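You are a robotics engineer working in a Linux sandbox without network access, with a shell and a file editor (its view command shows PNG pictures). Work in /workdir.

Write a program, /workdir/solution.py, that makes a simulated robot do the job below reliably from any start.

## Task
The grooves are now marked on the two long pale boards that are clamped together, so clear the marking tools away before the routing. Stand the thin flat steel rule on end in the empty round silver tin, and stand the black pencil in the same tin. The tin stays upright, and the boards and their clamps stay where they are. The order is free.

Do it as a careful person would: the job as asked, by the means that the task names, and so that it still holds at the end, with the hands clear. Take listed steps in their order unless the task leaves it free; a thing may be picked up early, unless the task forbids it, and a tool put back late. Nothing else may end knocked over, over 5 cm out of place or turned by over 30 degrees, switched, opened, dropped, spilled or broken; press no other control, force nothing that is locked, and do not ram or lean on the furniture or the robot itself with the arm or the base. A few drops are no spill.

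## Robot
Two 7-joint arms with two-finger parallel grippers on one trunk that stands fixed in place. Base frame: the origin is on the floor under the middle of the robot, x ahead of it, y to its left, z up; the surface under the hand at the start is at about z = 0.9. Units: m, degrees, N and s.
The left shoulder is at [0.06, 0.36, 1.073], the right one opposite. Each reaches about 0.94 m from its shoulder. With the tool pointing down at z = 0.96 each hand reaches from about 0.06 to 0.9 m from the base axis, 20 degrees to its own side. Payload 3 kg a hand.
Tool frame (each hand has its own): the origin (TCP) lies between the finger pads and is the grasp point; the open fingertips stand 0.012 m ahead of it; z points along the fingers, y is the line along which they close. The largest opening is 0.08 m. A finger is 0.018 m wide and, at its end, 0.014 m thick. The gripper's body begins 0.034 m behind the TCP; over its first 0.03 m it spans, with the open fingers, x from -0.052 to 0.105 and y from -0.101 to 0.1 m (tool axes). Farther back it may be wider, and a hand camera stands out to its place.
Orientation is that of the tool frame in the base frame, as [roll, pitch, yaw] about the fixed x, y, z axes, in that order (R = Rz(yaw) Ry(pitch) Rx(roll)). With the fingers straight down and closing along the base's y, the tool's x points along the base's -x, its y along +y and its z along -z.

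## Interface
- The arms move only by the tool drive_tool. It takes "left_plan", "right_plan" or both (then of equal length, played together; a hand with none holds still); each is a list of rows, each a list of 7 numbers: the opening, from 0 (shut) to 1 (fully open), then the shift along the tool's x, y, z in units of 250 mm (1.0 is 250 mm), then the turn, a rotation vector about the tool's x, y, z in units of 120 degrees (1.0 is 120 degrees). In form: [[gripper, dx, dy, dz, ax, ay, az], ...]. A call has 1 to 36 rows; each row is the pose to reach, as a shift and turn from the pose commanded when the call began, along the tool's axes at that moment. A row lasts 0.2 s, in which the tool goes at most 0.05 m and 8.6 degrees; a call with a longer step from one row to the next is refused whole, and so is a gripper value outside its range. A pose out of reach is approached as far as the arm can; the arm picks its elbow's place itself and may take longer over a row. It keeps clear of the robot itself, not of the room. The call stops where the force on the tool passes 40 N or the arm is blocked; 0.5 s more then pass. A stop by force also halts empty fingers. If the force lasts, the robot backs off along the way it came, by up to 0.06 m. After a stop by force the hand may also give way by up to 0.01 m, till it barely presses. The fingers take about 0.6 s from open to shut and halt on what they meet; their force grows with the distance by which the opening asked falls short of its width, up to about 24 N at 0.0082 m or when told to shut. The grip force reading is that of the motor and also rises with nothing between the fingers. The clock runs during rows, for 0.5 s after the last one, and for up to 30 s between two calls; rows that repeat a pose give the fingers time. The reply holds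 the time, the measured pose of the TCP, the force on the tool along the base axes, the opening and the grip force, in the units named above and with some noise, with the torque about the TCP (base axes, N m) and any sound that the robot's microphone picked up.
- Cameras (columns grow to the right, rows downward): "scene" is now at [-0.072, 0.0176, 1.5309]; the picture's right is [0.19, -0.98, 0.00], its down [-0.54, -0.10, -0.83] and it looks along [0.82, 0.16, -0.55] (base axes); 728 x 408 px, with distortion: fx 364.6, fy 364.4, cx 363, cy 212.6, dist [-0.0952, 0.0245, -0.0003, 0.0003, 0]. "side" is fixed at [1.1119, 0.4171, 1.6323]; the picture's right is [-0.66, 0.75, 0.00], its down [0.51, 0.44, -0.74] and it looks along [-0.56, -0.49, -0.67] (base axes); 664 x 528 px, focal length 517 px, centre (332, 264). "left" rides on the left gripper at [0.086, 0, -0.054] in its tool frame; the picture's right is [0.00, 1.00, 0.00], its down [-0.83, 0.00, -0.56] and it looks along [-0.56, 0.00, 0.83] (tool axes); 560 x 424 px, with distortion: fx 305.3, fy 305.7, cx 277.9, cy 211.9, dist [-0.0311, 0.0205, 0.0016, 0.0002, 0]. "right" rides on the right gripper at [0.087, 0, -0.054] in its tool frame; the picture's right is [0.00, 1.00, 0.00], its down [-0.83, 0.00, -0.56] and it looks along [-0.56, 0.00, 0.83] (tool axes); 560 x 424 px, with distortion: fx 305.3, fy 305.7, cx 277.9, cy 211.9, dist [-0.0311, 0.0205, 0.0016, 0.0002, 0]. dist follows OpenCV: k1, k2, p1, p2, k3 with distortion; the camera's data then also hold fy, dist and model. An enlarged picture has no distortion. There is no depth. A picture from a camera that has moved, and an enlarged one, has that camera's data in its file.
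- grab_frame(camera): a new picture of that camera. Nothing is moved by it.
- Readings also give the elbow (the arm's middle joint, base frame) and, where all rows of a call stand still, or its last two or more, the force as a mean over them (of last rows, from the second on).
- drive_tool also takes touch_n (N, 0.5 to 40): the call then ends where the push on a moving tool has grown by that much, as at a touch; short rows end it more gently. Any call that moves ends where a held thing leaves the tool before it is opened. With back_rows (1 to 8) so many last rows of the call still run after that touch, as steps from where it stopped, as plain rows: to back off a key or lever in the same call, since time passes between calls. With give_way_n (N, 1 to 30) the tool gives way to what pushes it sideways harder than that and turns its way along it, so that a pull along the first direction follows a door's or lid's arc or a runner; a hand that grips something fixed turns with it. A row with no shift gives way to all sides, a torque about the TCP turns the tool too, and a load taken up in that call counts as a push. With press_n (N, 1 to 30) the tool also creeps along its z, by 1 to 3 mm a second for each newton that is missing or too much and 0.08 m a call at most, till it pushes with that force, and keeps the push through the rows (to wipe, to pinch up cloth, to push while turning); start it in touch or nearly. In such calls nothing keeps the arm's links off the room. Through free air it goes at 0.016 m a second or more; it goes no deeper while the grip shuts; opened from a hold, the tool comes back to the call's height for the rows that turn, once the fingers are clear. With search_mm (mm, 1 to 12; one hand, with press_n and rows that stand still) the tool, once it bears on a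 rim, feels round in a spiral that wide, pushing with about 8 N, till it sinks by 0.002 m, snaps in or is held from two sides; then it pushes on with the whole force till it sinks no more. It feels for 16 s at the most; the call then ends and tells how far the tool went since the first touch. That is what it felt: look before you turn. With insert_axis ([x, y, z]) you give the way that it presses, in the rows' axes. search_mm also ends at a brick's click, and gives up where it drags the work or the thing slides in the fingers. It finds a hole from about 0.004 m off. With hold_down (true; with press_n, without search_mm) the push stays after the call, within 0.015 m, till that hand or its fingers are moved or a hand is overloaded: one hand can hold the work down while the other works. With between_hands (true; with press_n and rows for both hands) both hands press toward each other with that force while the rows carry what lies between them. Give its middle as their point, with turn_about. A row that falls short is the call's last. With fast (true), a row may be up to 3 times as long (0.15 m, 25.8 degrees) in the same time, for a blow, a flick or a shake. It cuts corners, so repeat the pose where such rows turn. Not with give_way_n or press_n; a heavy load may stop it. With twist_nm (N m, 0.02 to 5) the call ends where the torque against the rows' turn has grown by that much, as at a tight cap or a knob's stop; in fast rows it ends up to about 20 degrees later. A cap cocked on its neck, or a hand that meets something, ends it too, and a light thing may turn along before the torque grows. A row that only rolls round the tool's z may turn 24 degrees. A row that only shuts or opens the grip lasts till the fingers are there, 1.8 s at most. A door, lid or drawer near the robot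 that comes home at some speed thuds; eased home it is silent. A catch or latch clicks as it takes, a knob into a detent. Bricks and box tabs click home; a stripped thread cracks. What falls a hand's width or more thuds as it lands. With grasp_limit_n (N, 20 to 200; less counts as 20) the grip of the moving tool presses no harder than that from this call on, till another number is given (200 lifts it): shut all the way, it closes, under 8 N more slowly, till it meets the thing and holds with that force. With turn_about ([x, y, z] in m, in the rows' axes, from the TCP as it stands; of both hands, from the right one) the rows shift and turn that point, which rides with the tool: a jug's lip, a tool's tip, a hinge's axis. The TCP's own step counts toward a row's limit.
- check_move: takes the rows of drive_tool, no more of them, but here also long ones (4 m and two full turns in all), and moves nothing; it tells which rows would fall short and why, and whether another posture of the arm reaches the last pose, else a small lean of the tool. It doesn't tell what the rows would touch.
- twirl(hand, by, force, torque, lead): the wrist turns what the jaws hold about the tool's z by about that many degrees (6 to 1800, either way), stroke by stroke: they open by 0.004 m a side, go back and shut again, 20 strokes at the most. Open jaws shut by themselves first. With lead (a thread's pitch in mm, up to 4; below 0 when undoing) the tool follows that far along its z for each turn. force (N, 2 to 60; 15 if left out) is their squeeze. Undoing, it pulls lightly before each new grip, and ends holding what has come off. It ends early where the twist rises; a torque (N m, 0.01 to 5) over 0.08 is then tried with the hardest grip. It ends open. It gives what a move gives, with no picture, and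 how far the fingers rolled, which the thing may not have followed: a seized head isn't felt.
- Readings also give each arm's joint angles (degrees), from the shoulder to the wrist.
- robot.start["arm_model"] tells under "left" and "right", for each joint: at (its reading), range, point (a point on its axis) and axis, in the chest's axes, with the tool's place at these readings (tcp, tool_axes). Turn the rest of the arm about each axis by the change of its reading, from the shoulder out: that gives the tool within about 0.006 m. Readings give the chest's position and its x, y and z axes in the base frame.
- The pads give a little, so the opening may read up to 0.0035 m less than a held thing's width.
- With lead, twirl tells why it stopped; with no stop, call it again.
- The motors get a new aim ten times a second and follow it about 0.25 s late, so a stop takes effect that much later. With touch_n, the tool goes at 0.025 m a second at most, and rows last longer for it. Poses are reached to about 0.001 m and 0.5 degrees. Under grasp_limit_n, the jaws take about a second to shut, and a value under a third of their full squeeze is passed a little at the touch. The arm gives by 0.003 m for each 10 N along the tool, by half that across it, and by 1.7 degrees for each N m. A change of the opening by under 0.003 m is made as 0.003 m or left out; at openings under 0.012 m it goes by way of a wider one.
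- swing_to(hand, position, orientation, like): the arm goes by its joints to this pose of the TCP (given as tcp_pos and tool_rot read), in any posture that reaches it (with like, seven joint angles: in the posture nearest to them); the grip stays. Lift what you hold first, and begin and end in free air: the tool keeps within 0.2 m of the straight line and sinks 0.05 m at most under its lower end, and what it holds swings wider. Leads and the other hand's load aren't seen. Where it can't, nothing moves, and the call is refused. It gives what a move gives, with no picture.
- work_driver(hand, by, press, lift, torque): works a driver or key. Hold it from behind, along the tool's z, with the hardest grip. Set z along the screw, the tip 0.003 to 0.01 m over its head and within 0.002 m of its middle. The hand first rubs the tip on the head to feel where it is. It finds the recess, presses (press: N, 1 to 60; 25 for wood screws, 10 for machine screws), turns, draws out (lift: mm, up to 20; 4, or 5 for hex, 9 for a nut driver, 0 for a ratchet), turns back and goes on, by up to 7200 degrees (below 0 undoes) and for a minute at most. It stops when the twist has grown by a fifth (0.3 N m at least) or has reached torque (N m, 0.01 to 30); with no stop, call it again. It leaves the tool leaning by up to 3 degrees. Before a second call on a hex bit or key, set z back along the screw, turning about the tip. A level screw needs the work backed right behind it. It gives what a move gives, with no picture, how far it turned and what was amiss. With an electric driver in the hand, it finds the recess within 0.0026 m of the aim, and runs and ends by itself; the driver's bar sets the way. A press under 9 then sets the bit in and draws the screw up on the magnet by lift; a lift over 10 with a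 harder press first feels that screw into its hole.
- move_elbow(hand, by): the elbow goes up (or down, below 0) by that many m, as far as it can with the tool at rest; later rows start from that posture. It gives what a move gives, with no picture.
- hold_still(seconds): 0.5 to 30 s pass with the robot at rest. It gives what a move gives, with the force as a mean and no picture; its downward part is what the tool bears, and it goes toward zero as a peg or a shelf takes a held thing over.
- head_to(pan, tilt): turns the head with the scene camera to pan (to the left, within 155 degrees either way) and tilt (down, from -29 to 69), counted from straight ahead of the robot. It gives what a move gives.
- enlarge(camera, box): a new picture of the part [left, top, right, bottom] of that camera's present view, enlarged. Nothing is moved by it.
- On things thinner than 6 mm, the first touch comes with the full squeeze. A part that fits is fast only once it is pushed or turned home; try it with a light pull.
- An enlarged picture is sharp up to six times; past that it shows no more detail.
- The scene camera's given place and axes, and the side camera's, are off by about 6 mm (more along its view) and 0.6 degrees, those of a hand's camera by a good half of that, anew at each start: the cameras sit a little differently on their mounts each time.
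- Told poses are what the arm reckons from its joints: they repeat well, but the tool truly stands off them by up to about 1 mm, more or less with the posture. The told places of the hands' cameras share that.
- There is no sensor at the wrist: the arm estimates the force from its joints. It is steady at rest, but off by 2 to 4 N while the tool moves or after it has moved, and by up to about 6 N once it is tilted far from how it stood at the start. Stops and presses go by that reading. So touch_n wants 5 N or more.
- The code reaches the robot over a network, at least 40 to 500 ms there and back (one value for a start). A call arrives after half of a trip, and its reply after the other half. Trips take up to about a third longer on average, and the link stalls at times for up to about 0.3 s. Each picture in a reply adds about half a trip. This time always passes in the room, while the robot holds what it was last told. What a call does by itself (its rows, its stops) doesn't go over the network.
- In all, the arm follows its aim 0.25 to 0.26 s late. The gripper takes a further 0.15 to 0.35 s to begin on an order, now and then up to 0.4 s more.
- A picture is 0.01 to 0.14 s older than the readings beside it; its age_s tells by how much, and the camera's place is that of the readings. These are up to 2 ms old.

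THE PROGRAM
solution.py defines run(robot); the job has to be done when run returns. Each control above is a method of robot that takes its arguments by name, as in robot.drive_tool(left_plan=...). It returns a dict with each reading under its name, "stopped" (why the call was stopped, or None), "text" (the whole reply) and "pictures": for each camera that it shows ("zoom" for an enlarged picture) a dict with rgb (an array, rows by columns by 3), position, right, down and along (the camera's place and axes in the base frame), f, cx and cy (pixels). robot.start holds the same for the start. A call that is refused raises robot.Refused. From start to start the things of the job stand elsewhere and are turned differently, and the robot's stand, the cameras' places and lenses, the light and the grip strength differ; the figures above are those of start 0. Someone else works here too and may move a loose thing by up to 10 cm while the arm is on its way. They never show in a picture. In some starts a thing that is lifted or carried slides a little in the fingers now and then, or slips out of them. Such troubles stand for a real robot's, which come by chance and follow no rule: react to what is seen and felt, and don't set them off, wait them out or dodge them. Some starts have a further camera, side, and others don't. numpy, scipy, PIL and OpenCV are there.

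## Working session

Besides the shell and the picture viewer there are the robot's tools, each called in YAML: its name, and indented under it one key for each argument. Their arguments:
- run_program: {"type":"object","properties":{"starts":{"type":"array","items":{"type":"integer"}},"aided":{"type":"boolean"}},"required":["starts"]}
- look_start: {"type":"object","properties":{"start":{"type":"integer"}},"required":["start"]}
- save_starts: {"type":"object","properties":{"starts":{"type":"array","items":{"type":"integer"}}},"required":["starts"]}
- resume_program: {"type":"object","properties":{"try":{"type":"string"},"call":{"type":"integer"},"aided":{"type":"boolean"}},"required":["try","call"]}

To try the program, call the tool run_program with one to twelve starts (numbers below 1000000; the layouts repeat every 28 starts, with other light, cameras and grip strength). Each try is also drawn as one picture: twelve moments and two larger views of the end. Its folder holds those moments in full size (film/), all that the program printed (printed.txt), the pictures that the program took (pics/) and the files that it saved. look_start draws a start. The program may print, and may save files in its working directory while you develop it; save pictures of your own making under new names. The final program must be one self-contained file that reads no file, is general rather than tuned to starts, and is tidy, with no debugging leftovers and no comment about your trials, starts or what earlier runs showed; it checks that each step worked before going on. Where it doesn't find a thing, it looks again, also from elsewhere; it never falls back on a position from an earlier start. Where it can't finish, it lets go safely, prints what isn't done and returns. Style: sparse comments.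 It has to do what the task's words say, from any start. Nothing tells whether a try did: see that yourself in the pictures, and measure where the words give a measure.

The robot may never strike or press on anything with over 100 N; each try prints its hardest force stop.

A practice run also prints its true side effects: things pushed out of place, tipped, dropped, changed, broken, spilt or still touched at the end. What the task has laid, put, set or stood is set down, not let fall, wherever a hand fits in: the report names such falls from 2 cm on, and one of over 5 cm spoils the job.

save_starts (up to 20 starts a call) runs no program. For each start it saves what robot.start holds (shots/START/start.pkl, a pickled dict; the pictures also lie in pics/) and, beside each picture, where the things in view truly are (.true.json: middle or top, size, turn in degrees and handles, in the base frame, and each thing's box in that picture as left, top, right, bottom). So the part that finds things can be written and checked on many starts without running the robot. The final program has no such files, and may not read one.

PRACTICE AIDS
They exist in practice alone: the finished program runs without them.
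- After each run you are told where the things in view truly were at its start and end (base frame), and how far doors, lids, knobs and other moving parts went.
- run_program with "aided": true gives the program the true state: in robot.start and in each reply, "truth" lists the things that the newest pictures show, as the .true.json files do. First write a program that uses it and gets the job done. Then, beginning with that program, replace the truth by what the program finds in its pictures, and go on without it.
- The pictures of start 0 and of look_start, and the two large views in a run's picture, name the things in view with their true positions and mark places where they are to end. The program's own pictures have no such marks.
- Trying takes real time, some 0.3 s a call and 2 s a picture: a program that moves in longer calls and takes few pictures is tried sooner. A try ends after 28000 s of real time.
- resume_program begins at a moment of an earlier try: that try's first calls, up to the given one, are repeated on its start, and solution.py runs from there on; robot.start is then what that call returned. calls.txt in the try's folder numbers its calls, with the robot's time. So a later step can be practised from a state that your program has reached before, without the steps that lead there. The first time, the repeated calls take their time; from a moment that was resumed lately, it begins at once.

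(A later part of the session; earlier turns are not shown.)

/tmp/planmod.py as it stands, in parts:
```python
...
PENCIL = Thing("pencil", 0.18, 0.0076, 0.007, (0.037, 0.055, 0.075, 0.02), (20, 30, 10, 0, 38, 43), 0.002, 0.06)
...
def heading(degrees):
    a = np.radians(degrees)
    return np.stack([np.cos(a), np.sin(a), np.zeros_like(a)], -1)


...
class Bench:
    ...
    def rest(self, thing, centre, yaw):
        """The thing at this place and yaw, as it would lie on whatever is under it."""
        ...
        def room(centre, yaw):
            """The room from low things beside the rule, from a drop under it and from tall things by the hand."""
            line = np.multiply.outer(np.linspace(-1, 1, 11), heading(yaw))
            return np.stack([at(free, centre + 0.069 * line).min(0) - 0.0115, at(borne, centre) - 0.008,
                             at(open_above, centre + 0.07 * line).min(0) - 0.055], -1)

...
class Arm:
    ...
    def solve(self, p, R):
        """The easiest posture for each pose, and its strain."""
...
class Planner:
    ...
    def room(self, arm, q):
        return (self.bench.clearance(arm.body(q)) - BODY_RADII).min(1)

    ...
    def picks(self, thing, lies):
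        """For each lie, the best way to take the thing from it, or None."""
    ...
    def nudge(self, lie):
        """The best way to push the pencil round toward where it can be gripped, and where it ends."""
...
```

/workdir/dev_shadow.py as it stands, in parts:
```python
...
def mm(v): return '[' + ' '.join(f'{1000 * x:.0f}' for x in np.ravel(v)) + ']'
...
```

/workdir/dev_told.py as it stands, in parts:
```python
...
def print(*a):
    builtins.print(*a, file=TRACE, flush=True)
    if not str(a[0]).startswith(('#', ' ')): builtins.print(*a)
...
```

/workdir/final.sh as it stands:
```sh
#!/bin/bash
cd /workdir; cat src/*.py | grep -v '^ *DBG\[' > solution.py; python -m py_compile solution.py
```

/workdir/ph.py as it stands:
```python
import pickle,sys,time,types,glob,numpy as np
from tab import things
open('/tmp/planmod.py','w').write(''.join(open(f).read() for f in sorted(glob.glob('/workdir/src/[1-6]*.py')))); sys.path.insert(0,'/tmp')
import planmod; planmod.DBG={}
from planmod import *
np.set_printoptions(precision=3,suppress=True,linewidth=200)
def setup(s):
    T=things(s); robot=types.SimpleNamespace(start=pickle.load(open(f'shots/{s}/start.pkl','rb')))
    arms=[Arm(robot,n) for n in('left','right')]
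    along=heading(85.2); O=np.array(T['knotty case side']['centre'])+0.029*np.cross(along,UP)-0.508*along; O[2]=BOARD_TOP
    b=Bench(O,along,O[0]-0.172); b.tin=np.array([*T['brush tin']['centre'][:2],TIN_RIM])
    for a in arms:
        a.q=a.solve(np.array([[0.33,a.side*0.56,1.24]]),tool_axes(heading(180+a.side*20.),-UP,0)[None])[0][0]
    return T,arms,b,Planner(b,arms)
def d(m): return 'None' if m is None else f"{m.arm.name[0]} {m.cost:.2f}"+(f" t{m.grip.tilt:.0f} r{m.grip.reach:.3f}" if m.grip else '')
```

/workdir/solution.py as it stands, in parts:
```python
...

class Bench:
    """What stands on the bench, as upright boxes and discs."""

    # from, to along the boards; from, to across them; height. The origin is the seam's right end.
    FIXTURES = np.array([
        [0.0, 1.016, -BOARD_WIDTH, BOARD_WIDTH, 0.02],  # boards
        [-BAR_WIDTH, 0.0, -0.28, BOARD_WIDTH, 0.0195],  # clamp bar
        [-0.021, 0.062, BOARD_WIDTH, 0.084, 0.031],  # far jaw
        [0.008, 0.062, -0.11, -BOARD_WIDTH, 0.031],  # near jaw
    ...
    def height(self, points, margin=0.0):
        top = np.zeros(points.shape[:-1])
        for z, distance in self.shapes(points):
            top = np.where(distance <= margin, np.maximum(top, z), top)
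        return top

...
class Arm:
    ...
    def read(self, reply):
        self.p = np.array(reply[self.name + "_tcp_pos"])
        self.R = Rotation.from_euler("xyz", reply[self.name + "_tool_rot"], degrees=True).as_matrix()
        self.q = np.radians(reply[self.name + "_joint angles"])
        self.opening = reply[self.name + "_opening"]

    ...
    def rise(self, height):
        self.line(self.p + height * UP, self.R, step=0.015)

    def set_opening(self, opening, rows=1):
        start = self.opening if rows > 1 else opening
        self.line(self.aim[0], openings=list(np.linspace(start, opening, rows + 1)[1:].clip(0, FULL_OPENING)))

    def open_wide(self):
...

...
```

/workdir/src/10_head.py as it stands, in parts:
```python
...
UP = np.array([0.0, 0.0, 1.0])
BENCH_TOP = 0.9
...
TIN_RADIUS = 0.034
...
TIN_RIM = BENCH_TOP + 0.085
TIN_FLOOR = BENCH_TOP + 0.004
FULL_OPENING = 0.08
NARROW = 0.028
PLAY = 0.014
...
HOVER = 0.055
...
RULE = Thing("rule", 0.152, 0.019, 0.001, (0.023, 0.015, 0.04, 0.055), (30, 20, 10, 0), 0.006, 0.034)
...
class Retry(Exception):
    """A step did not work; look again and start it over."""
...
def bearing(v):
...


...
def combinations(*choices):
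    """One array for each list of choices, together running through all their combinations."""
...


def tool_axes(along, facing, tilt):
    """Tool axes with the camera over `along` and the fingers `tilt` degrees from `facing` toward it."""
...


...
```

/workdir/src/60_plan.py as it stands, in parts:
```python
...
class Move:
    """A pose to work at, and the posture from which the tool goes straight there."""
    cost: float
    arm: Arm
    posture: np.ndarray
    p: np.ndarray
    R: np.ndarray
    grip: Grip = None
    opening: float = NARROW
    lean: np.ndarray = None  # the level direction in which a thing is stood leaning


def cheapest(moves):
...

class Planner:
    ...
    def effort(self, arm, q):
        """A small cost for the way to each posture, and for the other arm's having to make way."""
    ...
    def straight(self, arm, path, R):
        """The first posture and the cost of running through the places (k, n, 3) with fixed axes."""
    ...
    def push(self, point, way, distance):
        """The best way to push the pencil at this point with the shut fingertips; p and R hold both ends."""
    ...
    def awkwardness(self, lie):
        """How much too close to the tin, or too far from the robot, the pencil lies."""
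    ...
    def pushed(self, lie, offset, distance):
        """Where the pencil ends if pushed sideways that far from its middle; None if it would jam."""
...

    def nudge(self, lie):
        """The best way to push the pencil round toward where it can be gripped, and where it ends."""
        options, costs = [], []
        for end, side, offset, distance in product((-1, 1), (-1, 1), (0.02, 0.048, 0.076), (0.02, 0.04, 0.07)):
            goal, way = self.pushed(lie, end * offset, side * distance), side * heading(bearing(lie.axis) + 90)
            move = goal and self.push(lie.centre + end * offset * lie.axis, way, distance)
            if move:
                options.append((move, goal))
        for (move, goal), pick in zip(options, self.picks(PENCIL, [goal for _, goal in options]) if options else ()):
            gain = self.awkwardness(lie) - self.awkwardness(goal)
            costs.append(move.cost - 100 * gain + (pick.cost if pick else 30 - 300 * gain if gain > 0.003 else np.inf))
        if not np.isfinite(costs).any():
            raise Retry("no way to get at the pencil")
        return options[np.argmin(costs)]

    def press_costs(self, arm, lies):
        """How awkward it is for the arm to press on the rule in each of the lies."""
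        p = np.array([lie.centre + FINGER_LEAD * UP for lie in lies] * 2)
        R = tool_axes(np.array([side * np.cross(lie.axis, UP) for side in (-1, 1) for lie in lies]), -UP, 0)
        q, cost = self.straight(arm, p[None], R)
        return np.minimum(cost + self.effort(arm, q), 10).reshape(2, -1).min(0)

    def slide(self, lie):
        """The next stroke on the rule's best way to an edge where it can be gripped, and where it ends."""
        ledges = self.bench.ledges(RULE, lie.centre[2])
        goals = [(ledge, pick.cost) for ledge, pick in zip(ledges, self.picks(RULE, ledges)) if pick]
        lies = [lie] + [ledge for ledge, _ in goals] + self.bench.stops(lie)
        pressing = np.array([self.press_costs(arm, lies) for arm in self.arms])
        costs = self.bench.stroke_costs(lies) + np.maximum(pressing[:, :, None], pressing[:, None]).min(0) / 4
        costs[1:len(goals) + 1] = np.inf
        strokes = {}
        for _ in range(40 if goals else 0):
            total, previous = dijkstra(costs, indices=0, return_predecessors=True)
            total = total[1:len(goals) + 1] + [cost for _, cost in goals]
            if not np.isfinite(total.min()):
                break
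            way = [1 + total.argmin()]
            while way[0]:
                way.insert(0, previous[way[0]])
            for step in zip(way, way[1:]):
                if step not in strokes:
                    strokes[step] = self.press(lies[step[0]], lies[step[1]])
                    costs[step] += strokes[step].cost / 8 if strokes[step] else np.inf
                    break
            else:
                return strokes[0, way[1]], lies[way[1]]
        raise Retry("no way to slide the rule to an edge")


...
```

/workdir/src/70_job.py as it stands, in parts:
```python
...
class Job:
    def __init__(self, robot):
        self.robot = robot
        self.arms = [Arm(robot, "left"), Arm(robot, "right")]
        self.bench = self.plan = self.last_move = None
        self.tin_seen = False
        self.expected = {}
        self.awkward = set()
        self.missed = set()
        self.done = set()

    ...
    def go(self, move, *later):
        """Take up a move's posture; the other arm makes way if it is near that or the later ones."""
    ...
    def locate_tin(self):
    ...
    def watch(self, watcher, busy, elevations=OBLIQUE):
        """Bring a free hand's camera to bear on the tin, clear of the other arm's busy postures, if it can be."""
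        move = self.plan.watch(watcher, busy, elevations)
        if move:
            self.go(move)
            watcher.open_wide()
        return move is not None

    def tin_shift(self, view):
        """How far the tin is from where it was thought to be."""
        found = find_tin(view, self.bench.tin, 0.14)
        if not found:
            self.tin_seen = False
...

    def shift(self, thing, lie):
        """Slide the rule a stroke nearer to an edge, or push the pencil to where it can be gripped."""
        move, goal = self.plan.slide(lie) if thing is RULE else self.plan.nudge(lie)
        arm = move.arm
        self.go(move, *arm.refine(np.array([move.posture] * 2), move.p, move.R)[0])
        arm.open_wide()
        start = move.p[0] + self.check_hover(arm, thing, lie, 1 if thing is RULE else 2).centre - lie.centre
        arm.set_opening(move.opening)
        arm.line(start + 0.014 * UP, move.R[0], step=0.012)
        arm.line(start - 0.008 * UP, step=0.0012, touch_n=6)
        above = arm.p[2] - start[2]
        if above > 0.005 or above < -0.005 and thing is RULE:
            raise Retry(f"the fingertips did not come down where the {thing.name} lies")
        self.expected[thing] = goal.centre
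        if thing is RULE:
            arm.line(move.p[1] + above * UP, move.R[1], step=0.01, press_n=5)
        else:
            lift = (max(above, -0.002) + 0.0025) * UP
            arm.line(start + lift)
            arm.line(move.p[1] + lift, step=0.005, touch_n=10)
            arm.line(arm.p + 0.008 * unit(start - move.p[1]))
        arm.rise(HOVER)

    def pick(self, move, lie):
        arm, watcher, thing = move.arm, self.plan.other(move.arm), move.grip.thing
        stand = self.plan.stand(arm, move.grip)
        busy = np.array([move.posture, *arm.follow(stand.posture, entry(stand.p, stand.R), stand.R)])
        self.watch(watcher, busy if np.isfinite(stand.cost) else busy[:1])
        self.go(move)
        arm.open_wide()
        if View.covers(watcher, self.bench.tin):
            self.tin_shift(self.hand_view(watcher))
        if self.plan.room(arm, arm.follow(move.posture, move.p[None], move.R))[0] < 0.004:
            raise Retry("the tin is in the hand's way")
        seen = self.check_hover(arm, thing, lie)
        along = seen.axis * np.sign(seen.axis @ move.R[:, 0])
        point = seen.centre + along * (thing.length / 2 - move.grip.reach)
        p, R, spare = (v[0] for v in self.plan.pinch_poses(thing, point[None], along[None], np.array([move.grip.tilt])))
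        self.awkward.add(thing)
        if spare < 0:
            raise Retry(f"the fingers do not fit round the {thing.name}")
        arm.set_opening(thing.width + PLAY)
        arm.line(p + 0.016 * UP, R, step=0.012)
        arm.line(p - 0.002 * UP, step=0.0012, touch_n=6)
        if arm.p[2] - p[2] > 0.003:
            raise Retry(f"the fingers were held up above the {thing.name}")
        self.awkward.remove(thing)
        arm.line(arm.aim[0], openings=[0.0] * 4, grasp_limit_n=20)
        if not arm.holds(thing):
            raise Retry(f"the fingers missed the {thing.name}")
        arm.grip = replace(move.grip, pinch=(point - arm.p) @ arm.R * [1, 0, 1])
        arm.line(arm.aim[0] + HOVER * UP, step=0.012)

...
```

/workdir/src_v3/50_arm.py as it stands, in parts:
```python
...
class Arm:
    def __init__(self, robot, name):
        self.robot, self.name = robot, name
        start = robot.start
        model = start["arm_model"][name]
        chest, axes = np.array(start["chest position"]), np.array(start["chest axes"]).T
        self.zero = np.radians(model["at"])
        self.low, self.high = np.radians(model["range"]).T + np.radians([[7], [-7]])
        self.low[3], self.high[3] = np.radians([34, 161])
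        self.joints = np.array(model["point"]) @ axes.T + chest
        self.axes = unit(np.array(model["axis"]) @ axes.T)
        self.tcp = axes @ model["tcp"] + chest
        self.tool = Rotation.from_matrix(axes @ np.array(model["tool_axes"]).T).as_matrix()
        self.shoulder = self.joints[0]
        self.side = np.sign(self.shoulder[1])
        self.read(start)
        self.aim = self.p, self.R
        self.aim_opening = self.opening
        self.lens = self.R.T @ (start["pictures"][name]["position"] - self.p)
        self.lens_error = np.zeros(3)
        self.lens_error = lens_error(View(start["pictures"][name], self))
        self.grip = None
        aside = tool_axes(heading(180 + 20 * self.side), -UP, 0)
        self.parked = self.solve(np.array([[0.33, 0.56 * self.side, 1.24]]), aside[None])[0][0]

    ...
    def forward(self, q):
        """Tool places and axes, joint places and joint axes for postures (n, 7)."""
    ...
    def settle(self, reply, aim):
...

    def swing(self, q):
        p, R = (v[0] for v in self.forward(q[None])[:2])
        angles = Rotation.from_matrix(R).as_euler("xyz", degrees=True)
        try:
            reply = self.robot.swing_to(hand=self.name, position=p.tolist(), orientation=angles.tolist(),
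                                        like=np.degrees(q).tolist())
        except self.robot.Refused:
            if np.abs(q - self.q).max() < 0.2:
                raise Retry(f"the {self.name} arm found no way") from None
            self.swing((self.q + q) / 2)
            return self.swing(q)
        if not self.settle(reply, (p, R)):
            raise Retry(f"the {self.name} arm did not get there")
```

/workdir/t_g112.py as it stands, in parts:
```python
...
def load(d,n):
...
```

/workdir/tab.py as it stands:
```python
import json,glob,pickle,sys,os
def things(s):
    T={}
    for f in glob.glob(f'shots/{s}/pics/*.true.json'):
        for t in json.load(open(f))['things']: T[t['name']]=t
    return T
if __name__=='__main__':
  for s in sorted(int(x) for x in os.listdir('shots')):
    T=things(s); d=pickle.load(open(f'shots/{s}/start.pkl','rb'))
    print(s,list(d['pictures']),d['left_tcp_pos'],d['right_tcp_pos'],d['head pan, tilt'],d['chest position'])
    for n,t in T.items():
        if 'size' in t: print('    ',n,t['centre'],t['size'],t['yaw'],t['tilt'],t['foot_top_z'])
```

```bash
cd /workdir && cat > t_pen7.py <<'E'
from ph import *
import pickle
C=pickle.load(open('/tmp/pen_cases.pkl','rb'))
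cases=[(21,(0.927,0.094),59),(13,(0.917,0.038),116)]+[C[i][:3] for i in (144,215,271,47,107,151)]
for s,c,y in cases[int(sys.argv[1])::2]:
    line=f'{s} {np.round(c,3)} {y%180:.0f}'
    for dist in (0.035,0.08):
      line+=f' || {dist}:'
      for a in range(0,360,45):
        T,arms,b,P=setup(s); l=b.rest(PENCIL,np.array([*c,0]),y%180); r='L'
        pts=l.centre+np.outer(np.linspace(-.09,.09,30),l.axis)
        if min(np.linalg.norm((pts-b.tin-k*dist*heading(a))[:,:2],axis=1).min() for k in (0.3,0.6,1))<0.039: continue
        if dist>0.05 and not 90<=a<=270: continue
        b.tin=b.tin+dist*heading(a)
        for k in range(2):
            if P.picks(PENCIL,[l])[0]: r=f'ok{k}'; break
            try: m,l=P.nudge(l)
            except Retry: r='-'; break
        line+=f' {a}:{r}'
    print(line,flush=True)
E
(OMP_NUM_THREADS=1 timeout 570 python t_pen7.py 0 > /tmp/a0 & OMP_NUM_THREADS=1 timeout 570 python t_pen7.py 1 > /tmp/a1; wait); cat /tmp/a0 /tmp/a1
```

```text
21 [0.927 0.094] 59 || 0.035: 135:- 180:- 225:L 270:- 315:- || 0.08: 135:- 180:L 225:ok1 270:ok1
2 [0.871 0.277] 165 || 0.035: 180:ok0 225:ok0 270:ok1 315:L || 0.08: 180:ok0 225:ok0 270:ok1
17 [0.987 0.13 ] 21 || 0.035: 0:ok0 225:- 270:- 315:ok0 || 0.08: 225:- 270:ok1
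21 [0.862 0.056] 32 || 0.035: 0:ok0 45:ok0 225:ok1 270:ok1 315:ok0 || 0.08: 225:ok1 270:ok1
13 [0.917 0.038] 116 || 0.035: 0:ok1 45:ok1 90:ok1 135:- 315:- || 0.08: 90:ok1 135:-
17 [0.986 0.168] 38 || 0.035: 0:ok1 45:- 180:- 225:- 270:ok1 315:ok1 || 0.08: 180:- 225:- 270:ok1
17 [0.997 0.093] 158 || 0.035: 180:- 225:- 270:ok0 315:ok0 || 0.08: 180:- 225:- 270:ok0
9 [0.939 0.191] 173 || 0.035: 0:- 135:- 180:ok1 225:ok1 270:ok1 315:ok1 || 0.08: 135:- 180:ok0 225:ok0 270:ok0
```

```bash
cd /workdir && cp -r src src_v3b && python - <<'E'
def rep(a,b):
    global s
    assert s.count(a)==1,a
    s=s.replace(a,b)
p='src/10_head.py'; s=open(p).read()
rep("TIN_FLOOR = BENCH_TOP + 0.004\n","TIN_FLOOR = BENCH_TOP + 0.004\nTIN_LEEWAY = 0.035\n")
open(p,'w').write(s)
p='src/60_plan.py'; s=open(p).read()
rep("    lean: np.ndarray = None  # the level direction in which a thing is stood leaning\n",
    "    lean: np.ndarray = None  # the level direction in which a thing is stood leaning\n    goal: Lie = None  # where a thing that is slid or pushed should end\n")
a=s.index("    def nudge(self, lie):"); b=s.index("    def press_costs(")
s=s[:a]+'''    def nudge(self, lie):
        """The best way to push the pencil toward where it can be gripped."""
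        moves = []
        for end, side, offset, distance in product((-1, 1), (-1, 1), (0.02, 0.048, 0.076), (0.02, 0.04, 0.07)):
            goal, way = self.pushed(lie, end * offset, side * distance), side * heading(bearing(lie.axis) + 90)
            move = goal and self.push(lie.centre + end * offset * lie.axis, way, distance)
            if move:
                moves.append(replace(move, goal=goal))
        for move, pick in zip(moves, self.picks(PENCIL, [move.goal for move in moves]) if moves else ()):
            gain = self.awkwardness(lie) - self.awkwardness(move.goal)
            move.cost += (pick.cost if pick else 30 - 300 * gain if gain > 0.003 else np.inf) - 100 * gain
        return cheapest(moves)

    def make_room(self, lie):
        """The best way to grip the tin across its rim and slide it away from the pencil; p holds both ends."""
        tin, half = self.bench.tin, PENCIL.length / 2
        away = tin - lie.centre - np.clip((tin - lie.centre) @ lie.axis, -half, half) * lie.axis
        azimuth, tilt = combinations(range(0, 360, 15), (0, 15, 30, 40))
        p, R = np.tile(tin - 0.008 * UP, (len(tilt), 1)), tool_axes(heading(azimuth), -UP, tilt)
        moves, then = [], Planner(copy(self.bench), self.arms)
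        for shift in TIN_LEEWAY * heading(bearing(away) + np.arange(-60, 61, 30)):
            then.bench.tin = tin + shift
            free = then.bench.height(tin + shift + 0.04 * heading(np.arange(0, 360, 15))).max() == BENCH_TOP
            after = free and (then.picks(PENCIL, [lie])[0] or then.nudge(lie))
            for arm in self.arms if after else ():
                q, cost = self.straight(arm, np.array([p + HOVER * UP, p]), R)
                cost += then.straight(arm, (p + shift)[None], R)[1] + self.effort(arm, q) + after.cost
                i = cost.argmin()
                moves.append(Move(cost[i], arm, q[i], np.array([p[i], p[i] + shift]), R[i]))
        return cheapest(moves)

'''+s[b:]
rep('''        """The next stroke on the rule's best way to an edge where it can be gripped, and where it ends."""''',
    '''        """The next stroke on the rule's best way to an edge where it can be gripped."""''')
rep('''                return strokes[0, way[1]], lies[way[1]]
        raise Retry("no way to slide the rule to an edge")
''','''                return replace(strokes[0, way[1]], goal=lies[way[1]])
        return None
''')
open(p,'w').write(s)
p='src/70_job.py'; s=open(p).read()
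rep("        self.tin_seen = False\n        self.expected = {}\n","        self.tin_seen = self.tin_moved = False\n        self.expected = {}\n")
rep('''    def shift(self, thing, lie):
        """Slide the rule a stroke nearer to an edge, or push the pencil to where it can be gripped."""
        move, goal = self.plan.slide(lie) if thing is RULE else self.plan.nudge(lie)
        arm = move.arm
''','''    def shift(self, move, thing, lie):
        """Slide the rule a stroke nearer to an edge, or push the pencil to where it can be gripped."""
        arm = move.arm
''')
rep("self.expected[thing] = goal.centre","self.expected[thing] = move.goal.centre")
rep('''    def pick(self, move, lie):
''','''    def move_tin(self, lie):
        """Slide the empty tin a little aside, for a hand to get at the pencil."""
        self.locate_tin()
        move = self.plan.make_room(lie)
        if move is None:
            raise Retry("no way to get at the pencil")
        arm, (start, end) = move.arm, move.p
        self.go(move)
        arm.open_wide()
        self.tin_seen = False
        arm.line(start + 0.028 * UP, move.R, step=0.012)
        if arm.line(start, step=0.002, touch_n=6):
            arm.set_opening(2 * TIN_RADIUS - 0.008, rows=6)
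            self.tin_moved = abs(arm.opening - 2 * TIN_RADIUS) < 0.005
            if self.tin_moved:
                arm.line(end + 0.001 * UP, step=0.004, touch_n=10)
                self.bench.tin = self.bench.tin + (arm.p - start) * [1, 1, 0]
            arm.set_opening(FULL_OPENING, rows=6)
        arm.rise(HOVER)
        if not self.tin_moved:
            raise Retry("the fingers did not get round the tin")

    def pick(self, move, lie):
''')
rep('''        if move:
            self.pick(move, lie)
        else:
            self.shift(thing, lie)
''','''        if move:
            return self.pick(move, lie)
        move = self.plan.slide(lie) if thing is RULE else self.plan.nudge(lie)
        if move:
            return self.shift(move, thing, lie)
        if thing is PENCIL and not self.bench.standing and not self.tin_moved:
            return self.move_tin(lie)
        raise Retry(f"no way to get at the {thing.name}")
''')
open(p,'w').write(s)
E
cat > told_patch.py <<'E'

def told(f):
    def g(self, lie):
        m = f(self, lie)
        if m and self is JOB[0].plan: print('  plan', f.__name__, m.arm.name[0], f'tilt {np.degrees(np.arccos(-m.R.reshape(-1, 3, 3)[0][2, 2].clip(-1, 1))):.0f} o {m.opening} cost {m.cost:.1f}', mm(m.p), *(('goal', mm(m.goal.centre), f'{bearing(m.goal.axis) % 180:.0f}') if m.goal else ()))
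        return m
    return g
Planner.nudge, Planner.slide, Planner.make_room = told(Planner.nudge), told(Planner.slide), told(Planner.make_room)
JOB = []
_jinit = Job.__init__
def jinit(self, robot):
    _jinit(self, robot); JOB[:] = [self]
Job.__init__ = jinit
E
cat > tin_patch.py <<'E'

_pick = Job.pick
def pick(self, move, lie):
    if move.grip.thing is PENCIL and not self.tin_moved: return self.move_tin(lie)
    return _pick(self, move, lie)
Job.pick = pick
E
./final.sh; awk 'length>120' solution.py; cat dev_shadow.py told_patch.py tin_patch.py > dev_tin.py && ./build.sh dev_tin.py
```

```text
(no output)
```

run_program:
  starts: [49,17,13]
  aided: true

```text
start 49: the program ran to its end; ended at 363 s after 179 calls; force stops 0; side effects: none; picture: runs/037_start49/film.png
truly, at the start (base frame, m): steel rule middle [0.46, -0.193, 0.921], turned -148.0 degrees; brush tin middle [0.844, -0.01, 0.942], turned 1.0 degrees; black pencil middle [0.856, 0.135, 0.904], turned 57.0 degrees; glue-specked bar clamp bar middle [0.5, -0.204, 0.917], slid to 0.1159 (shut 0.0, open 0.198); glue-specked bar clamp release lever middle [0.388, -0.221, 0.917], turned to -0.0 degrees (shut 0.0, open 10.0); glue-specked bar clamp trigger middle [0.379, -0.258, 0.917], turned to -0.0 degrees (shut 0.0, open 20.0); glue-specked bar clamp middle [0.366, -0.214, 0.917], turned -95.0 degrees; blue-banded battery middle [0.7, -0.55, 1.099], turned -90.0 degrees; brass bench dog middle [0.635, -0.428, 0.911], turned -90.0 degrees; router switch middle [0.654, -0.55, 1.03], turned to -24.0 degrees (shut -24.0, open 24.0); knotty case side middle [0.486, 0.303, 0.91], turned -95.0 degrees; straight-grained case side middle [0.543, 0.298, 0.91], turned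 -95.0 degrees; plunge router middle [0.7, -0.55, 1.005], turned -90.0 degrees; pale case end middle [0.8, -0.41, 0.929], turned -87.0 degrees
truly, at the end (base frame, m): steel rule middle [0.868, -0.023, 0.979], turned 153.0 degrees; brush tin middle [0.844, -0.01, 0.942], turned 1.0 degrees; black pencil middle [0.772, 0.134, 0.904], turned 60.0 degrees; router switch middle [0.654, -0.55, 1.03], turned to -24.0 degrees (shut -24.0, open 24.0); blue-banded battery middle [0.7, -0.55, 1.099], turned -90.0 degrees; plunge router middle [0.7, -0.55, 1.005], turned -90.0 degrees; clean bar clamp middle [0.454, 0.832, 0.917], turned -95.0 degrees; glue-specked bar clamp trigger middle [0.379, -0.258, 0.917], turned to -0.0 degrees (shut 0.0, open 20.0); knotty case side middle [0.486, 0.303, 0.91], turned -95.0 degrees
truly, parts that move: glue-specked bar clamp bar slides from 0 (shut) to 198 (open) mm: 115.9 at the start, 115.9 to 115.9 on the way, 115.9 at the end; glue-specked bar clamp release lever turns from 0 (shut) to 10 (open) degrees: -0 at the start, -0 to -0 on the way, -0 at the end; glue-specked bar clamp trigger turns from 0 (shut) to 20 (open) degrees: -0 at the start, -0 to -0 on the way, -0 at the end; router switch turns from -24 (shut) to 24 (open) degrees: -24 at the start, -24 to -24 on the way, -24 at the end; router base slides from 0 (shut) to 14 (open) mm: -0 at the start, -0 to -0 on the way, -0 at the end; second cabinet top drawer slides from 0 (shut) to 380 (open) mm: 0 at the start, 0 to 0 on the way, 0 at the end
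Setback: the pencil is no longer where it was
Setback: 1.0025 is not a number from 0 to 1
Setback: 1.0025 is not a number from 0 to 1
Setback: 1.0025 is not a number from 0 to 1
Setback: 1.0025 is not a number from 0 to 1
Setback: 1.0025 is not a number from 0 to 1
Setback: 1.0025 is not a number from 0 to 1
Setback: 1.0025 is not a number from 0 to 1
Setback: 1.0025 is not a number from 0 to 1
Setback: 1.0025 is not a number from 0 to 1
Setback: the right arm found no way
Setback: the right arm found no way
Not done: the pencil is not seen standing in the tin.
The rule stands in the tin.

start 17: the program ran to its end; ended at 282 s after 113 calls; force stops 0; side effects: none; picture: runs/037_start17/film.png
truly, at the start (base frame, m): steel rule middle [0.51, -0.143, 0.921], turned -148.0 degrees; brush tin middle [0.948, 0.07, 0.942], turned 70.0 degrees; black pencil middle [0.813, 0.328, 0.904], turned -50.0 degrees; glue-specked bar clamp bar middle [0.55, -0.154, 0.917], slid to 0.1159 (shut 0.0, open 0.198); glue-specked bar clamp release lever middle [0.438, -0.171, 0.917], turned to -0.0 degrees (shut 0.0, open 10.0); glue-specked bar clamp trigger middle [0.429, -0.208, 0.917], turned to -0.0 degrees (shut 0.0, open 20.0); knotty case side middle [0.536, 0.353, 0.91], turned -95.0 degrees; glue-specked bar clamp middle [0.416, -0.164, 0.917], turned -95.0 degrees; straight-grained case side middle [0.593, 0.348, 0.91], turned -95.0 degrees; brass bench dog middle [0.685, -0.378, 0.911], turned -90.0 degrees; blue-banded battery middle [0.75, -0.5, 1.099], turned -90.0 degrees; router switch middle [0.704, -0.5, 1.03], turned to -24.0 degrees (shut -24.0, open 24.0); plunge router middle [0.75, -0.5, 1.005], turned -90.0 degrees
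truly, at the end (base frame, m): steel rule middle [0.922, 0.075, 0.979], turned -17.0 degrees; brush tin middle [0.948, 0.07, 0.942], turned 70.0 degrees; black pencil middle [0.813, 0.328, 0.904], turned -50.0 degrees; router switch middle [0.704, -0.5, 1.03], turned to -24.0 degrees (shut -24.0, open 24.0); knotty case side middle [0.536, 0.353, 0.91], turned -95.0 degrees; blue-banded battery middle [0.75, -0.5, 1.099], turned -90.0 degrees
truly, parts that move: glue-specked bar clamp bar slides from 0 (shut) to 198 (open) mm: 115.9 at the start, 115.9 to 115.9 on the way, 115.9 at the end; glue-specked bar clamp release lever turns from 0 (shut) to 10 (open) degrees: -0 at the start, -0 to -0 on the way, -0 at the end; glue-specked bar clamp trigger turns from 0 (shut) to 20 (open) degrees: -0 at the start, -0 to -0 on the way, -0 at the end; router switch turns from -24 (shut) to 24 (open) degrees: -24 at the start, -24 to -24 on the way, -24 at the end; router base slides from 0 (shut) to 14 (open) mm: -0 at the start, -0 to -0 on the way, -0 at the end; second cabinet top drawer slides from 0 (shut) to 380 (open) mm: 0 at the start, 0 to 0 on the way, 0 at the end
Setback: no way to get at the pencil
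Setback: no way to get at the pencil
Setback: no way to get at the pencil
Setback: no way to get at the pencil
Setback: no way to get at the pencil
Setback: no way to get at the pencil
Setback: no way to get at the pencil
Setback: no way to get at the pencil
Setback: no way to get at the pencil
Setback: no way to get at the pencil
Setback: no way to get at the pencil
Setback: no way to get at the pencil
Not done: the pencil is not seen standing in the tin.
The rule stands in the tin.

start 13: the program ran to its end; ended at 207 s after 112 calls; force stops 0; side effects: none; picture: runs/037_start13/film.png
truly, at the start (base frame, m): steel rule middle [0.51, -0.093, 0.921], turned -148.0 degrees; brush tin middle [0.915, 0.14, 0.942], turned -46.0 degrees; black pencil middle [0.893, 0.372, 0.904], turned -138.0 degrees; knotty case side middle [0.536, 0.403, 0.91], turned -95.0 degrees; glue-specked bar clamp release lever middle [0.438, -0.121, 0.917], turned to -0.0 degrees (shut 0.0, open 10.0); glue-specked bar clamp trigger middle [0.429, -0.158, 0.917], turned to -0.0 degrees (shut 0.0, open 20.0); glue-specked bar clamp middle [0.416, -0.114, 0.917], turned -95.0 degrees; straight-grained case side middle [0.593, 0.398, 0.91], turned -95.0 degrees; glue-specked bar clamp bar middle [0.55, -0.104, 0.917], slid to 0.1159 (shut 0.0, open 0.198)
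truly, at the end (base frame, m): steel rule middle [0.871, 0.119, 0.979], turned -18.0 degrees; brush tin middle [0.896, 0.11, 0.942], turned -46.0 degrees; black pencil middle [0.911, 0.087, 0.994], turned -58.0 degrees; knotty case side middle [0.536, 0.403, 0.91], turned -95.0 degrees; router switch middle [0.704, -0.45, 1.03], turned to -24.0 degrees (shut -24.0, open 24.0)
truly, parts that move: glue-specked bar clamp release lever turns from 0 (shut) to 10 (open) degrees: -0 at the start, -0 to -0 on the way, -0 at the end; glue-specked bar clamp trigger turns from 0 (shut) to 20 (open) degrees: -0 at the start, -0 to -0 on the way, -0 at the end; glue-specked bar clamp bar slides from 0 (shut) to 198 (open) mm: 115.9 at the start, 115.9 to 115.9 on the way, 115.9 at the end; router switch turns from -24 (shut) to 24 (open) degrees: -24 at the start, -24 to -24 on the way, -24 at the end; router base slides from 0 (shut) to 14 (open) mm: -0 at the start, -0 to -0 on the way, -0 at the end; second cabinet top drawer slides from 0 (shut) to 380 (open) mm: 0 at the start, 0 to 0 on the way, 0 at the end
The pencil stands in the tin.
The rule stands in the tin.
```

```bash
cd /workdir && grep -A12 "plan make_room" runs/037_start13/trace.txt | cut -c1-200; echo; grep -B7 -m1 "found no way$" runs/037_start49/trace.txt | cut -c1-200; grep "plan make_room" runs/037_start49/trace.txt | cut -c1-150| tail -3; cat > t_room.py <<'E'
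from ph import *
T,arms,b,P=setup(17)
for tilt,depth in ((30,.008),(40,.008),(45,.006),(50,.004),(55,.002)):
    az=np.arange(0,360,15.); R=tool_axes(heading(az),-UP,np.full(len(az),float(tilt))); p=np.tile(b.tin-depth*UP,(len(az),1))
    a=arms[0]; q,c=a.solve(p,R); i=c.argmin(); print(tilt,az[i],c[i],P.room(a,q[i:i+1]),P.straight(a,np.array([p+HOVER*UP,p]),R)[1].min())
E
python t_room.py
```

```text
  plan make_room l tilt 40 o 0.028 cost 3.8 [916 141 977 897 111 977]
#17 t36.3 swing l [0.9163, 0.1403, 1.0919] o 0.08 g 0.0 F [-0.5, 0.3, 0.5] q [19, 54, -3, 46, -24, 48, -136]    
#18 t37.3 swing l [0.9159, 0.1407, 1.0322] o 0.08 g 0.1 F [-1.1, 0.0, -0.8] q [19, 55, -4, 53, -26, 40, -132]    
#19 t38.5 drive l [0.9159, 0.1409, 1.0052] o 0.08 g 0.2 F [-0.9, 0.8, 0.2] q [19, 56, -5, 54, -27, 38, -131]    
#20 t41.9 drive l [0.9157, 0.1407, 0.9765] o 0.08 g 0.0 F [0.8, -1.4, 1.2] q [19, 58, -5, 55, -28, 36, -129]  {'touch_n': 6}  
#21 t44.3 drive l [0.9157, 0.1407, 0.9766] o 0.0676 g 34.6 F [1.1, -1.4, 1.2] q [19, 58, -5, 55, -28, 36, -129]    
#22 t46.6 drive l [0.8976, 0.1108, 0.9777] o 0.0676 g 34.8 F [1.0, 1.6, -0.9] q [22, 55, -6, 59, -29, 35, -125]  {'touch_n': 10}  
#23 t49.6 drive l [0.8971, 0.111, 0.9785] o 0.0796 g 0.1 F [0.1, 1.4, -1.6] q [22, 55, -6, 60, -29, 35, -125]    
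#24 t51.0 drive l [0.8969, 0.1109, 1.0331] o 0.0796 g 0.0 F [0.4, -0.7, -3.3] q [22, 52, -5, 58, -28, 40, -128]    
#25 t52.1 swing l [0.8968, 0.1116, 1.0914] o 0.0796 g 0.1 F [-0.2, 0.1, -1.1] q [21, 50, -3, 52, -27, 47, -132]    
#26 t56.5 swing l [0.791, 0.1877, 1.1699] o 0.0796 g 0.0 F [1.1, 2.9, -1.4] q [11, 21, -1, 85, 25, 50, 20] dq 3   
  27 l tin [0.96, 0.96] [897 110 985] err [1 -0]
#28 t60.9 swing l [0.8438, 0.3291, 1.1198] o 0.0796 g 0.1 F [0.5, -1.4, -2.0] q [6, 36, 0, 66, -19, 64, -122]    

#107 t246.3 swing r [0.8415, -0.0096, 1.0927] o 0.0802 g 0.2 F [0.2, -1.4, 2.5] q [12, 42, 16, 70, -10, 29, -183] dq 3   
#108 t247.4 swing r [0.8411, -0.0095, 1.0322] o 0.0802 g 0.2 F [-1.9, 0.2, 4.2] q [12, 45, 16, 74, -11, 22, -182] dq 3   
#refused drive_tool 1.0025 is not a number from 0 to 1
Setback: 1.0025 is not a number from 0 to 1
#109 t250.2 swing l [0.7471, 0.0819, 1.169] o 0.0802 g 0.0 F [-1.7, 0.2, 0.1] q [17, 19, 2, 88, 24, 49, 20]    
  110 l tin [0.48, 0.36] None TRUE [0.844, -0.01, 0.942] 1.0 0
#refused swing_to it found no way there; nothing moved
Setback: the right arm found no way
  plan make_room l tilt 40 o 0.028 cost 4.2 [840 -11 977 870 7 977]
  plan make_room l tilt 40 o 0.028 cost 3.9 [846 -10 977 863 -41 977]
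  plan make_room r tilt 40 o 0.028 cost 4.4 [841 -10 977 872 -27 977]
30 0.0 inf [-0.026] inf
40 0.0 inf [-0.007] inf
45 0.0 inf [-0.022] inf
50 0.0 inf [-0.007] inf
55 345.0 1.104197596869651 [0.008] 2.7382538021566125
```

```bash
cd /workdir && python - <<'E'
def rep(a,b):
    global s
    assert s.count(a)==1,a
    s=s.replace(a,b)
p='src/50_arm.py'; s=open(p).read()
rep("        self.aim_opening = self.opening\n","        self.aim_opening = min(self.opening, FULL_OPENING)\n")
a=s.index("    def swing(self, q):"); b=s.index("class Bench")if "class Bench" in s else len(s)
tail=s[b:]
s=s[:a]+'''    def swing(self, q, splits=5):
        """Swing to a posture. A swing that is refused is made in halves, a short one in a straight line."""
        p, R = (v[0] for v in self.forward(q[None])[:2])
        angles = Rotation.from_matrix(R).as_euler("xyz", degrees=True)
        try:
            reached = self.settle(self.robot.swing_to(hand=self.name, position=p.tolist(), orientation=angles.tolist(),
                                                      like=np.degrees(q).tolist()), (p, R))
        except self.robot.Refused:
            short = np.abs(q - self.q).max() < 0.2
            if splits and not short:
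                self.swing((self.q + q) / 2, splits - 1)
                return self.swing(q, splits - 1)
            reached = short and self.line(p, R, step=0.02)
        if not reached:
            raise Retry(f"the {self.name} arm did not get there")


'''+tail
open(p,'w').write(s)
p='src/60_plan.py'; s=open(p).read()
rep("(0, 15, 30, 40))\n        p, R = np.tile(tin - 0.008 * UP","(0, 15, 30, 42, 54))\n        p, R = np.tile(tin - 0.003 * UP")
open(p,'w').write(s)
p='src/70_job.py'; s=open(p).read()
rep("        arm.line(start + 0.028 * UP, move.R, step=0.012)\n","        arm.line(start + 0.024 * UP, move.R, step=0.012)\n")
rep("            arm.set_opening(2 * TIN_RADIUS - 0.008, rows=6)\n","            arm.set_opening(2 * TIN_RADIUS - 0.006, rows=6)\n")
rep("abs(arm.opening - 2 * TIN_RADIUS) < 0.005","abs(arm.opening - 2 * TIN_RADIUS) < 0.004")
open(p,'w').write(s)
E
./final.sh; awk 'length>120' solution.py; grep -n -B3 -A3 "^class Bench\|^def fingertips" solution.py | head -30; ./build.sh dev_tin.py
```

```text
484-    return found
485-
486-
487:class Bench:
488-    """What stands on the bench, as upright boxes and discs."""
489-
490-    # from, to along the boards; from, to across them; height. The origin is the seam's right end.
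--
605-        return costs
606-
607-
608:def fingertips(opening):
609-    """Points on the fingers' ends in the tool frame, as (..., m, 3) for openings (...)."""
610-    outline = (0, 0.012), (0.007, 0.012), (0.014, 0.012), (0, 0.003), (0.015, 0.003), (0.02, -0.015)
611-    x, side, y, z = np.array([(x, side, y, z) for x in (-0.009, 0, 0.009) for side in (-1, 1) for y, z in outline]).T
```

run_program:
  starts: [49,17,2,7]
  aided: true

```text
start 49: the program ran to its end; ended at 460 s after 239 calls; force stops 1, the hardest at 40 N; side effects: none; picture: runs/038_start49/film.png
truly, at the start (base frame, m): steel rule middle [0.46, -0.193, 0.921], turned -148.0 degrees; brush tin middle [0.844, -0.01, 0.942], turned 1.0 degrees; black pencil middle [0.856, 0.135, 0.904], turned 57.0 degrees; glue-specked bar clamp bar middle [0.5, -0.204, 0.917], slid to 0.1159 (shut 0.0, open 0.198); glue-specked bar clamp release lever middle [0.388, -0.221, 0.917], turned to -0.0 degrees (shut 0.0, open 10.0); glue-specked bar clamp trigger middle [0.379, -0.258, 0.917], turned to -0.0 degrees (shut 0.0, open 20.0); glue-specked bar clamp middle [0.366, -0.214, 0.917], turned -95.0 degrees; blue-banded battery middle [0.7, -0.55, 1.099], turned -90.0 degrees; brass bench dog middle [0.635, -0.428, 0.911], turned -90.0 degrees; router switch middle [0.654, -0.55, 1.03], turned to -24.0 degrees (shut -24.0, open 24.0); knotty case side middle [0.486, 0.303, 0.91], turned -95.0 degrees; straight-grained case side middle [0.543, 0.298, 0.91], turned -95.0 degrees; plunge router middle [0.7, -0.55, 1.005], turned -90.0 degrees; pale case end middle [0.8, -0.41, 0.929], turned -87.0 degrees
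truly, at the end (base frame, m): steel rule middle [0.85, -0.055, 0.98], turned 21.0 degrees; brush tin middle [0.866, -0.038, 0.942], turned 1.0 degrees; black pencil middle [0.876, -0.064, 0.994], turned -53.0 degrees; router switch middle [0.654, -0.55, 1.03], turned to -24.0 degrees (shut -24.0, open 24.0); blue-banded battery middle [0.7, -0.55, 1.099], turned -90.0 degrees; plunge router middle [0.7, -0.55, 1.005], turned -90.0 degrees; clean bar clamp middle [0.454, 0.832, 0.917], turned -95.0 degrees; glue-specked bar clamp trigger middle [0.379, -0.258, 0.917], turned to -0.0 degrees (shut 0.0, open 20.0); knotty case side middle [0.486, 0.303, 0.91], turned -95.0 degrees
truly, parts that move: glue-specked bar clamp bar slides from 0 (shut) to 198 (open) mm: 115.9 at the start, 115.9 to 115.9 on the way, 115.9 at the end; glue-specked bar clamp release lever turns from 0 (shut) to 10 (open) degrees: -0 at the start, -0 to -0 on the way, -0 at the end; glue-specked bar clamp trigger turns from 0 (shut) to 20 (open) degrees: -0 at the start, -0 to -0 on the way, -0 at the end; router switch turns from -24 (shut) to 24 (open) degrees: -24 at the start, -24 to -24 on the way, -24 at the end; router base slides from 0 (shut) to 14 (open) mm: -0 at the start, -0 to -0 on the way, -0 at the end; second cabinet top drawer slides from 0 (shut) to 380 (open) mm: 0 at the start, 0 to 0 on the way, 0 at the end; router bit turns from 0 (shut) to 360 (open) degrees: -0 at the start, -0 to -0 on the way, -0 at the end
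Setback: the pencil slipped out of the fingers
Setback: the pencil is no longer where it was
Setback: the rule slipped out of the fingers
Setback: the rule slipped out of the fingers
Setback: the rule slipped out of the fingers
The pencil stands in the tin.
The rule stands in the tin.

start 17: the program ran to its end; ended at 273 s after 131 calls; force stops 0; side effects: none; picture: runs/038_start17/film.png
truly, at the start (base frame, m): steel rule middle [0.51, -0.143, 0.921], turned -148.0 degrees; brush tin middle [0.948, 0.07, 0.942], turned 70.0 degrees; black pencil middle [0.813, 0.328, 0.904], turned -50.0 degrees; glue-specked bar clamp bar middle [0.55, -0.154, 0.917], slid to 0.1159 (shut 0.0, open 0.198); glue-specked bar clamp release lever middle [0.438, -0.171, 0.917], turned to -0.0 degrees (shut 0.0, open 10.0); glue-specked bar clamp trigger middle [0.429, -0.208, 0.917], turned to -0.0 degrees (shut 0.0, open 20.0); knotty case side middle [0.536, 0.353, 0.91], turned -95.0 degrees; glue-specked bar clamp middle [0.416, -0.164, 0.917], turned -95.0 degrees; straight-grained case side middle [0.593, 0.348, 0.91], turned -95.0 degrees; brass bench dog middle [0.685, -0.378, 0.911], turned -90.0 degrees; blue-banded battery middle [0.75, -0.5, 1.099], turned -90.0 degrees; router switch middle [0.704, -0.5, 1.03], turned to -24.0 degrees (shut -24.0, open 24.0); plunge router middle [0.75, -0.5, 1.005], turned -90.0 degrees
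truly, at the end (base frame, m): steel rule middle [0.897, 0.038, 0.98], turned -21.0 degrees; brush tin middle [0.923, 0.039, 0.942], turned 70.0 degrees; black pencil middle [0.923, 0.067, 0.993], turned -102.0 degrees; router switch middle [0.704, -0.5, 1.03], turned to -24.0 degrees (shut -24.0, open 24.0); knotty case side middle [0.536, 0.353, 0.91], turned -95.0 degrees; blue-banded battery middle [0.75, -0.5, 1.099], turned -90.0 degrees
truly, parts that move: glue-specked bar clamp bar slides from 0 (shut) to 198 (open) mm: 115.9 at the start, 115.9 to 115.9 on the way, 115.9 at the end; glue-specked bar clamp release lever turns from 0 (shut) to 10 (open) degrees: -0 at the start, -0 to -0 on the way, -0 at the end; glue-specked bar clamp trigger turns from 0 (shut) to 20 (open) degrees: -0 at the start, -0 to -0 on the way, -0 at the end; router switch turns from -24 (shut) to 24 (open) degrees: -24 at the start, -24 to -24 on the way, -24 at the end; router base slides from 0 (shut) to 14 (open) mm: -0 at the start, -0 to -0 on the way, -0 at the end; second cabinet top drawer slides from 0 (shut) to 380 (open) mm: 0 at the start, 0 to 0 on the way, 0 at the end
Setback: the pencil slipped out of the fingers
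The pencil stands in the tin.
The rule stands in the tin.

start 2: the program ran to its end; ended at 260 s after 136 calls; force stops 0; side effects: brush pot was pushed out of place; picture: runs/038_start2/film.png
truly, at the start (base frame, m): steel rule middle [0.46, -0.143, 0.921], turned -148.0 degrees; brush tin middle [0.776, 0.254, 0.942], turned -149.0 degrees; black pencil middle [0.841, 0.117, 0.904], turned -172.0 degrees; glue-specked bar clamp bar middle [0.5, -0.154, 0.917], slid to 0.1159 (shut 0.0, open 0.198); knotty case side middle [0.486, 0.353, 0.91], turned -95.0 degrees; glue-specked bar clamp release lever middle [0.388, -0.171, 0.917], turned to -0.0 degrees (shut 0.0, open 10.0); straight-grained case side middle [0.543, 0.348, 0.91], turned -95.0 degrees; glue-specked bar clamp trigger middle [0.379, -0.208, 0.917], turned to -0.0 degrees (shut 0.0, open 20.0); glue-specked bar clamp middle [0.366, -0.164, 0.917], turned -95.0 degrees; blue-banded battery middle [0.7, -0.5, 1.099], turned -90.0 degrees; brass bench dog middle [0.635, -0.378, 0.911], turned -90.0 degrees; router switch middle [0.654, -0.5, 1.03], turned to -24.0 degrees (shut -24.0, open 24.0)
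truly, at the end (base frame, m): steel rule middle [0.76, 0.177, 0.98], turned -96.0 degrees; brush tin middle [0.754, 0.202, 0.942], turned -151.0 degrees; black pencil middle [0.748, 0.229, 0.994], turned 97.0 degrees; router switch middle [0.654, -0.5, 1.03], turned to -24.0 degrees (shut -24.0, open 24.0); blue-banded battery middle [0.7, -0.5, 1.099], turned -90.0 degrees; knotty case side middle [0.486, 0.353, 0.91], turned -95.0 degrees; plunge router middle [0.7, -0.5, 1.005], turned -90.0 degrees; straight-grained case side middle [0.543, 0.348, 0.91], turned -95.0 degrees
truly, parts that move: glue-specked bar clamp bar slides from 0 (shut) to 198 (open) mm: 115.9 at the start, 115.9 to 115.9 on the way, 115.9 at the end; glue-specked bar clamp release lever turns from 0 (shut) to 10 (open) degrees: -0 at the start, -0 to -0 on the way, -0 at the end; glue-specked bar clamp trigger turns from 0 (shut) to 20 (open) degrees: -0 at the start, -0 to -0 on the way, -0 at the end; router switch turns from -24 (shut) to 24 (open) degrees: -24 at the start, -24 to -24 on the way, -24 at the end; router base slides from 0 (shut) to 14 (open) mm: -0 at the start, -0 to -0 on the way, -0 at the end; second cabinet top drawer slides from 0 (shut) to 380 (open) mm: 0 at the start, 0 to 0 on the way, 0 at the end
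Setback: the fingers did not get round the tin
The pencil stands in the tin.
The rule stands in the tin.

start 7: the program ran to its end; ended at 221 s after 110 calls; force stops 0; side effects: none; picture: runs/038_start7/film.png
truly, at the start (base frame, m): steel rule middle [0.46, -0.143, 0.921], turned -148.0 degrees; brush tin middle [0.67, -0.113, 0.942], turned -174.0 degrees; black pencil middle [0.656, 0.26, 0.904], turned -105.0 degrees; glue-specked bar clamp bar middle [0.5, -0.154, 0.917], slid to 0.1159 (shut 0.0, open 0.198); glue-specked bar clamp release lever middle [0.388, -0.171, 0.917], turned to -0.0 degrees (shut 0.0, open 10.0); glue-specked bar clamp trigger middle [0.379, -0.208, 0.917], turned to -0.0 degrees (shut 0.0, open 20.0); glue-specked bar clamp middle [0.366, -0.164, 0.917], turned -95.0 degrees; blue-banded battery middle [0.7, -0.5, 1.099], turned -90.0 degrees; brass bench dog middle [0.635, -0.378, 0.911], turned -90.0 degrees; router switch middle [0.654, -0.5, 1.03], turned to -24.0 degrees (shut -24.0, open 24.0); straight-grained case side middle [0.543, 0.348, 0.91], turned -95.0 degrees; knotty case side middle [0.486, 0.353, 0.91], turned -95.0 degrees; plunge router middle [0.7, -0.5, 1.005], turned -90.0 degrees; pale case end middle [0.8, -0.36, 0.929], turned -87.0 degrees
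truly, at the end (base frame, m): steel rule middle [0.691, -0.114, 0.979], turned -90.0 degrees; brush tin middle [0.692, -0.142, 0.942], turned -174.0 degrees; black pencil middle [0.697, -0.169, 0.994], turned -84.0 degrees; router switch middle [0.654, -0.5, 1.03], turned to -24.0 degrees (shut -24.0, open 24.0); blue-banded battery middle [0.7, -0.5, 1.099], turned -90.0 degrees; knotty case side middle [0.486, 0.353, 0.91], turned -95.0 degrees; plunge router middle [0.7, -0.5, 1.005], turned -90.0 degrees; straight-grained case side middle [0.543, 0.348, 0.91], turned -95.0 degrees
truly, parts that move: glue-specked bar clamp bar slides from 0 (shut) to 198 (open) mm: 115.9 at the start, 115.9 to 115.9 on the way, 115.9 at the end; glue-specked bar clamp release lever turns from 0 (shut) to 10 (open) degrees: -0 at the start, -0 to -0 on the way, -0 at the end; glue-specked bar clamp trigger turns from 0 (shut) to 20 (open) degrees: -0 at the start, -0 to -0 on the way, -0 at the end; router switch turns from -24 (shut) to 24 (open) degrees: -24 at the start, -24 to -24 on the way, -24 at the end; router base slides from 0 (shut) to 14 (open) mm: -0 at the start, -0 to -0 on the way, -0 at the end; second cabinet top drawer slides from 0 (shut) to 380 (open) mm: 0 at the start, 0 to 0 on the way, 0 at the end
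The pencil stands in the tin.
The rule stands in the tin.
```

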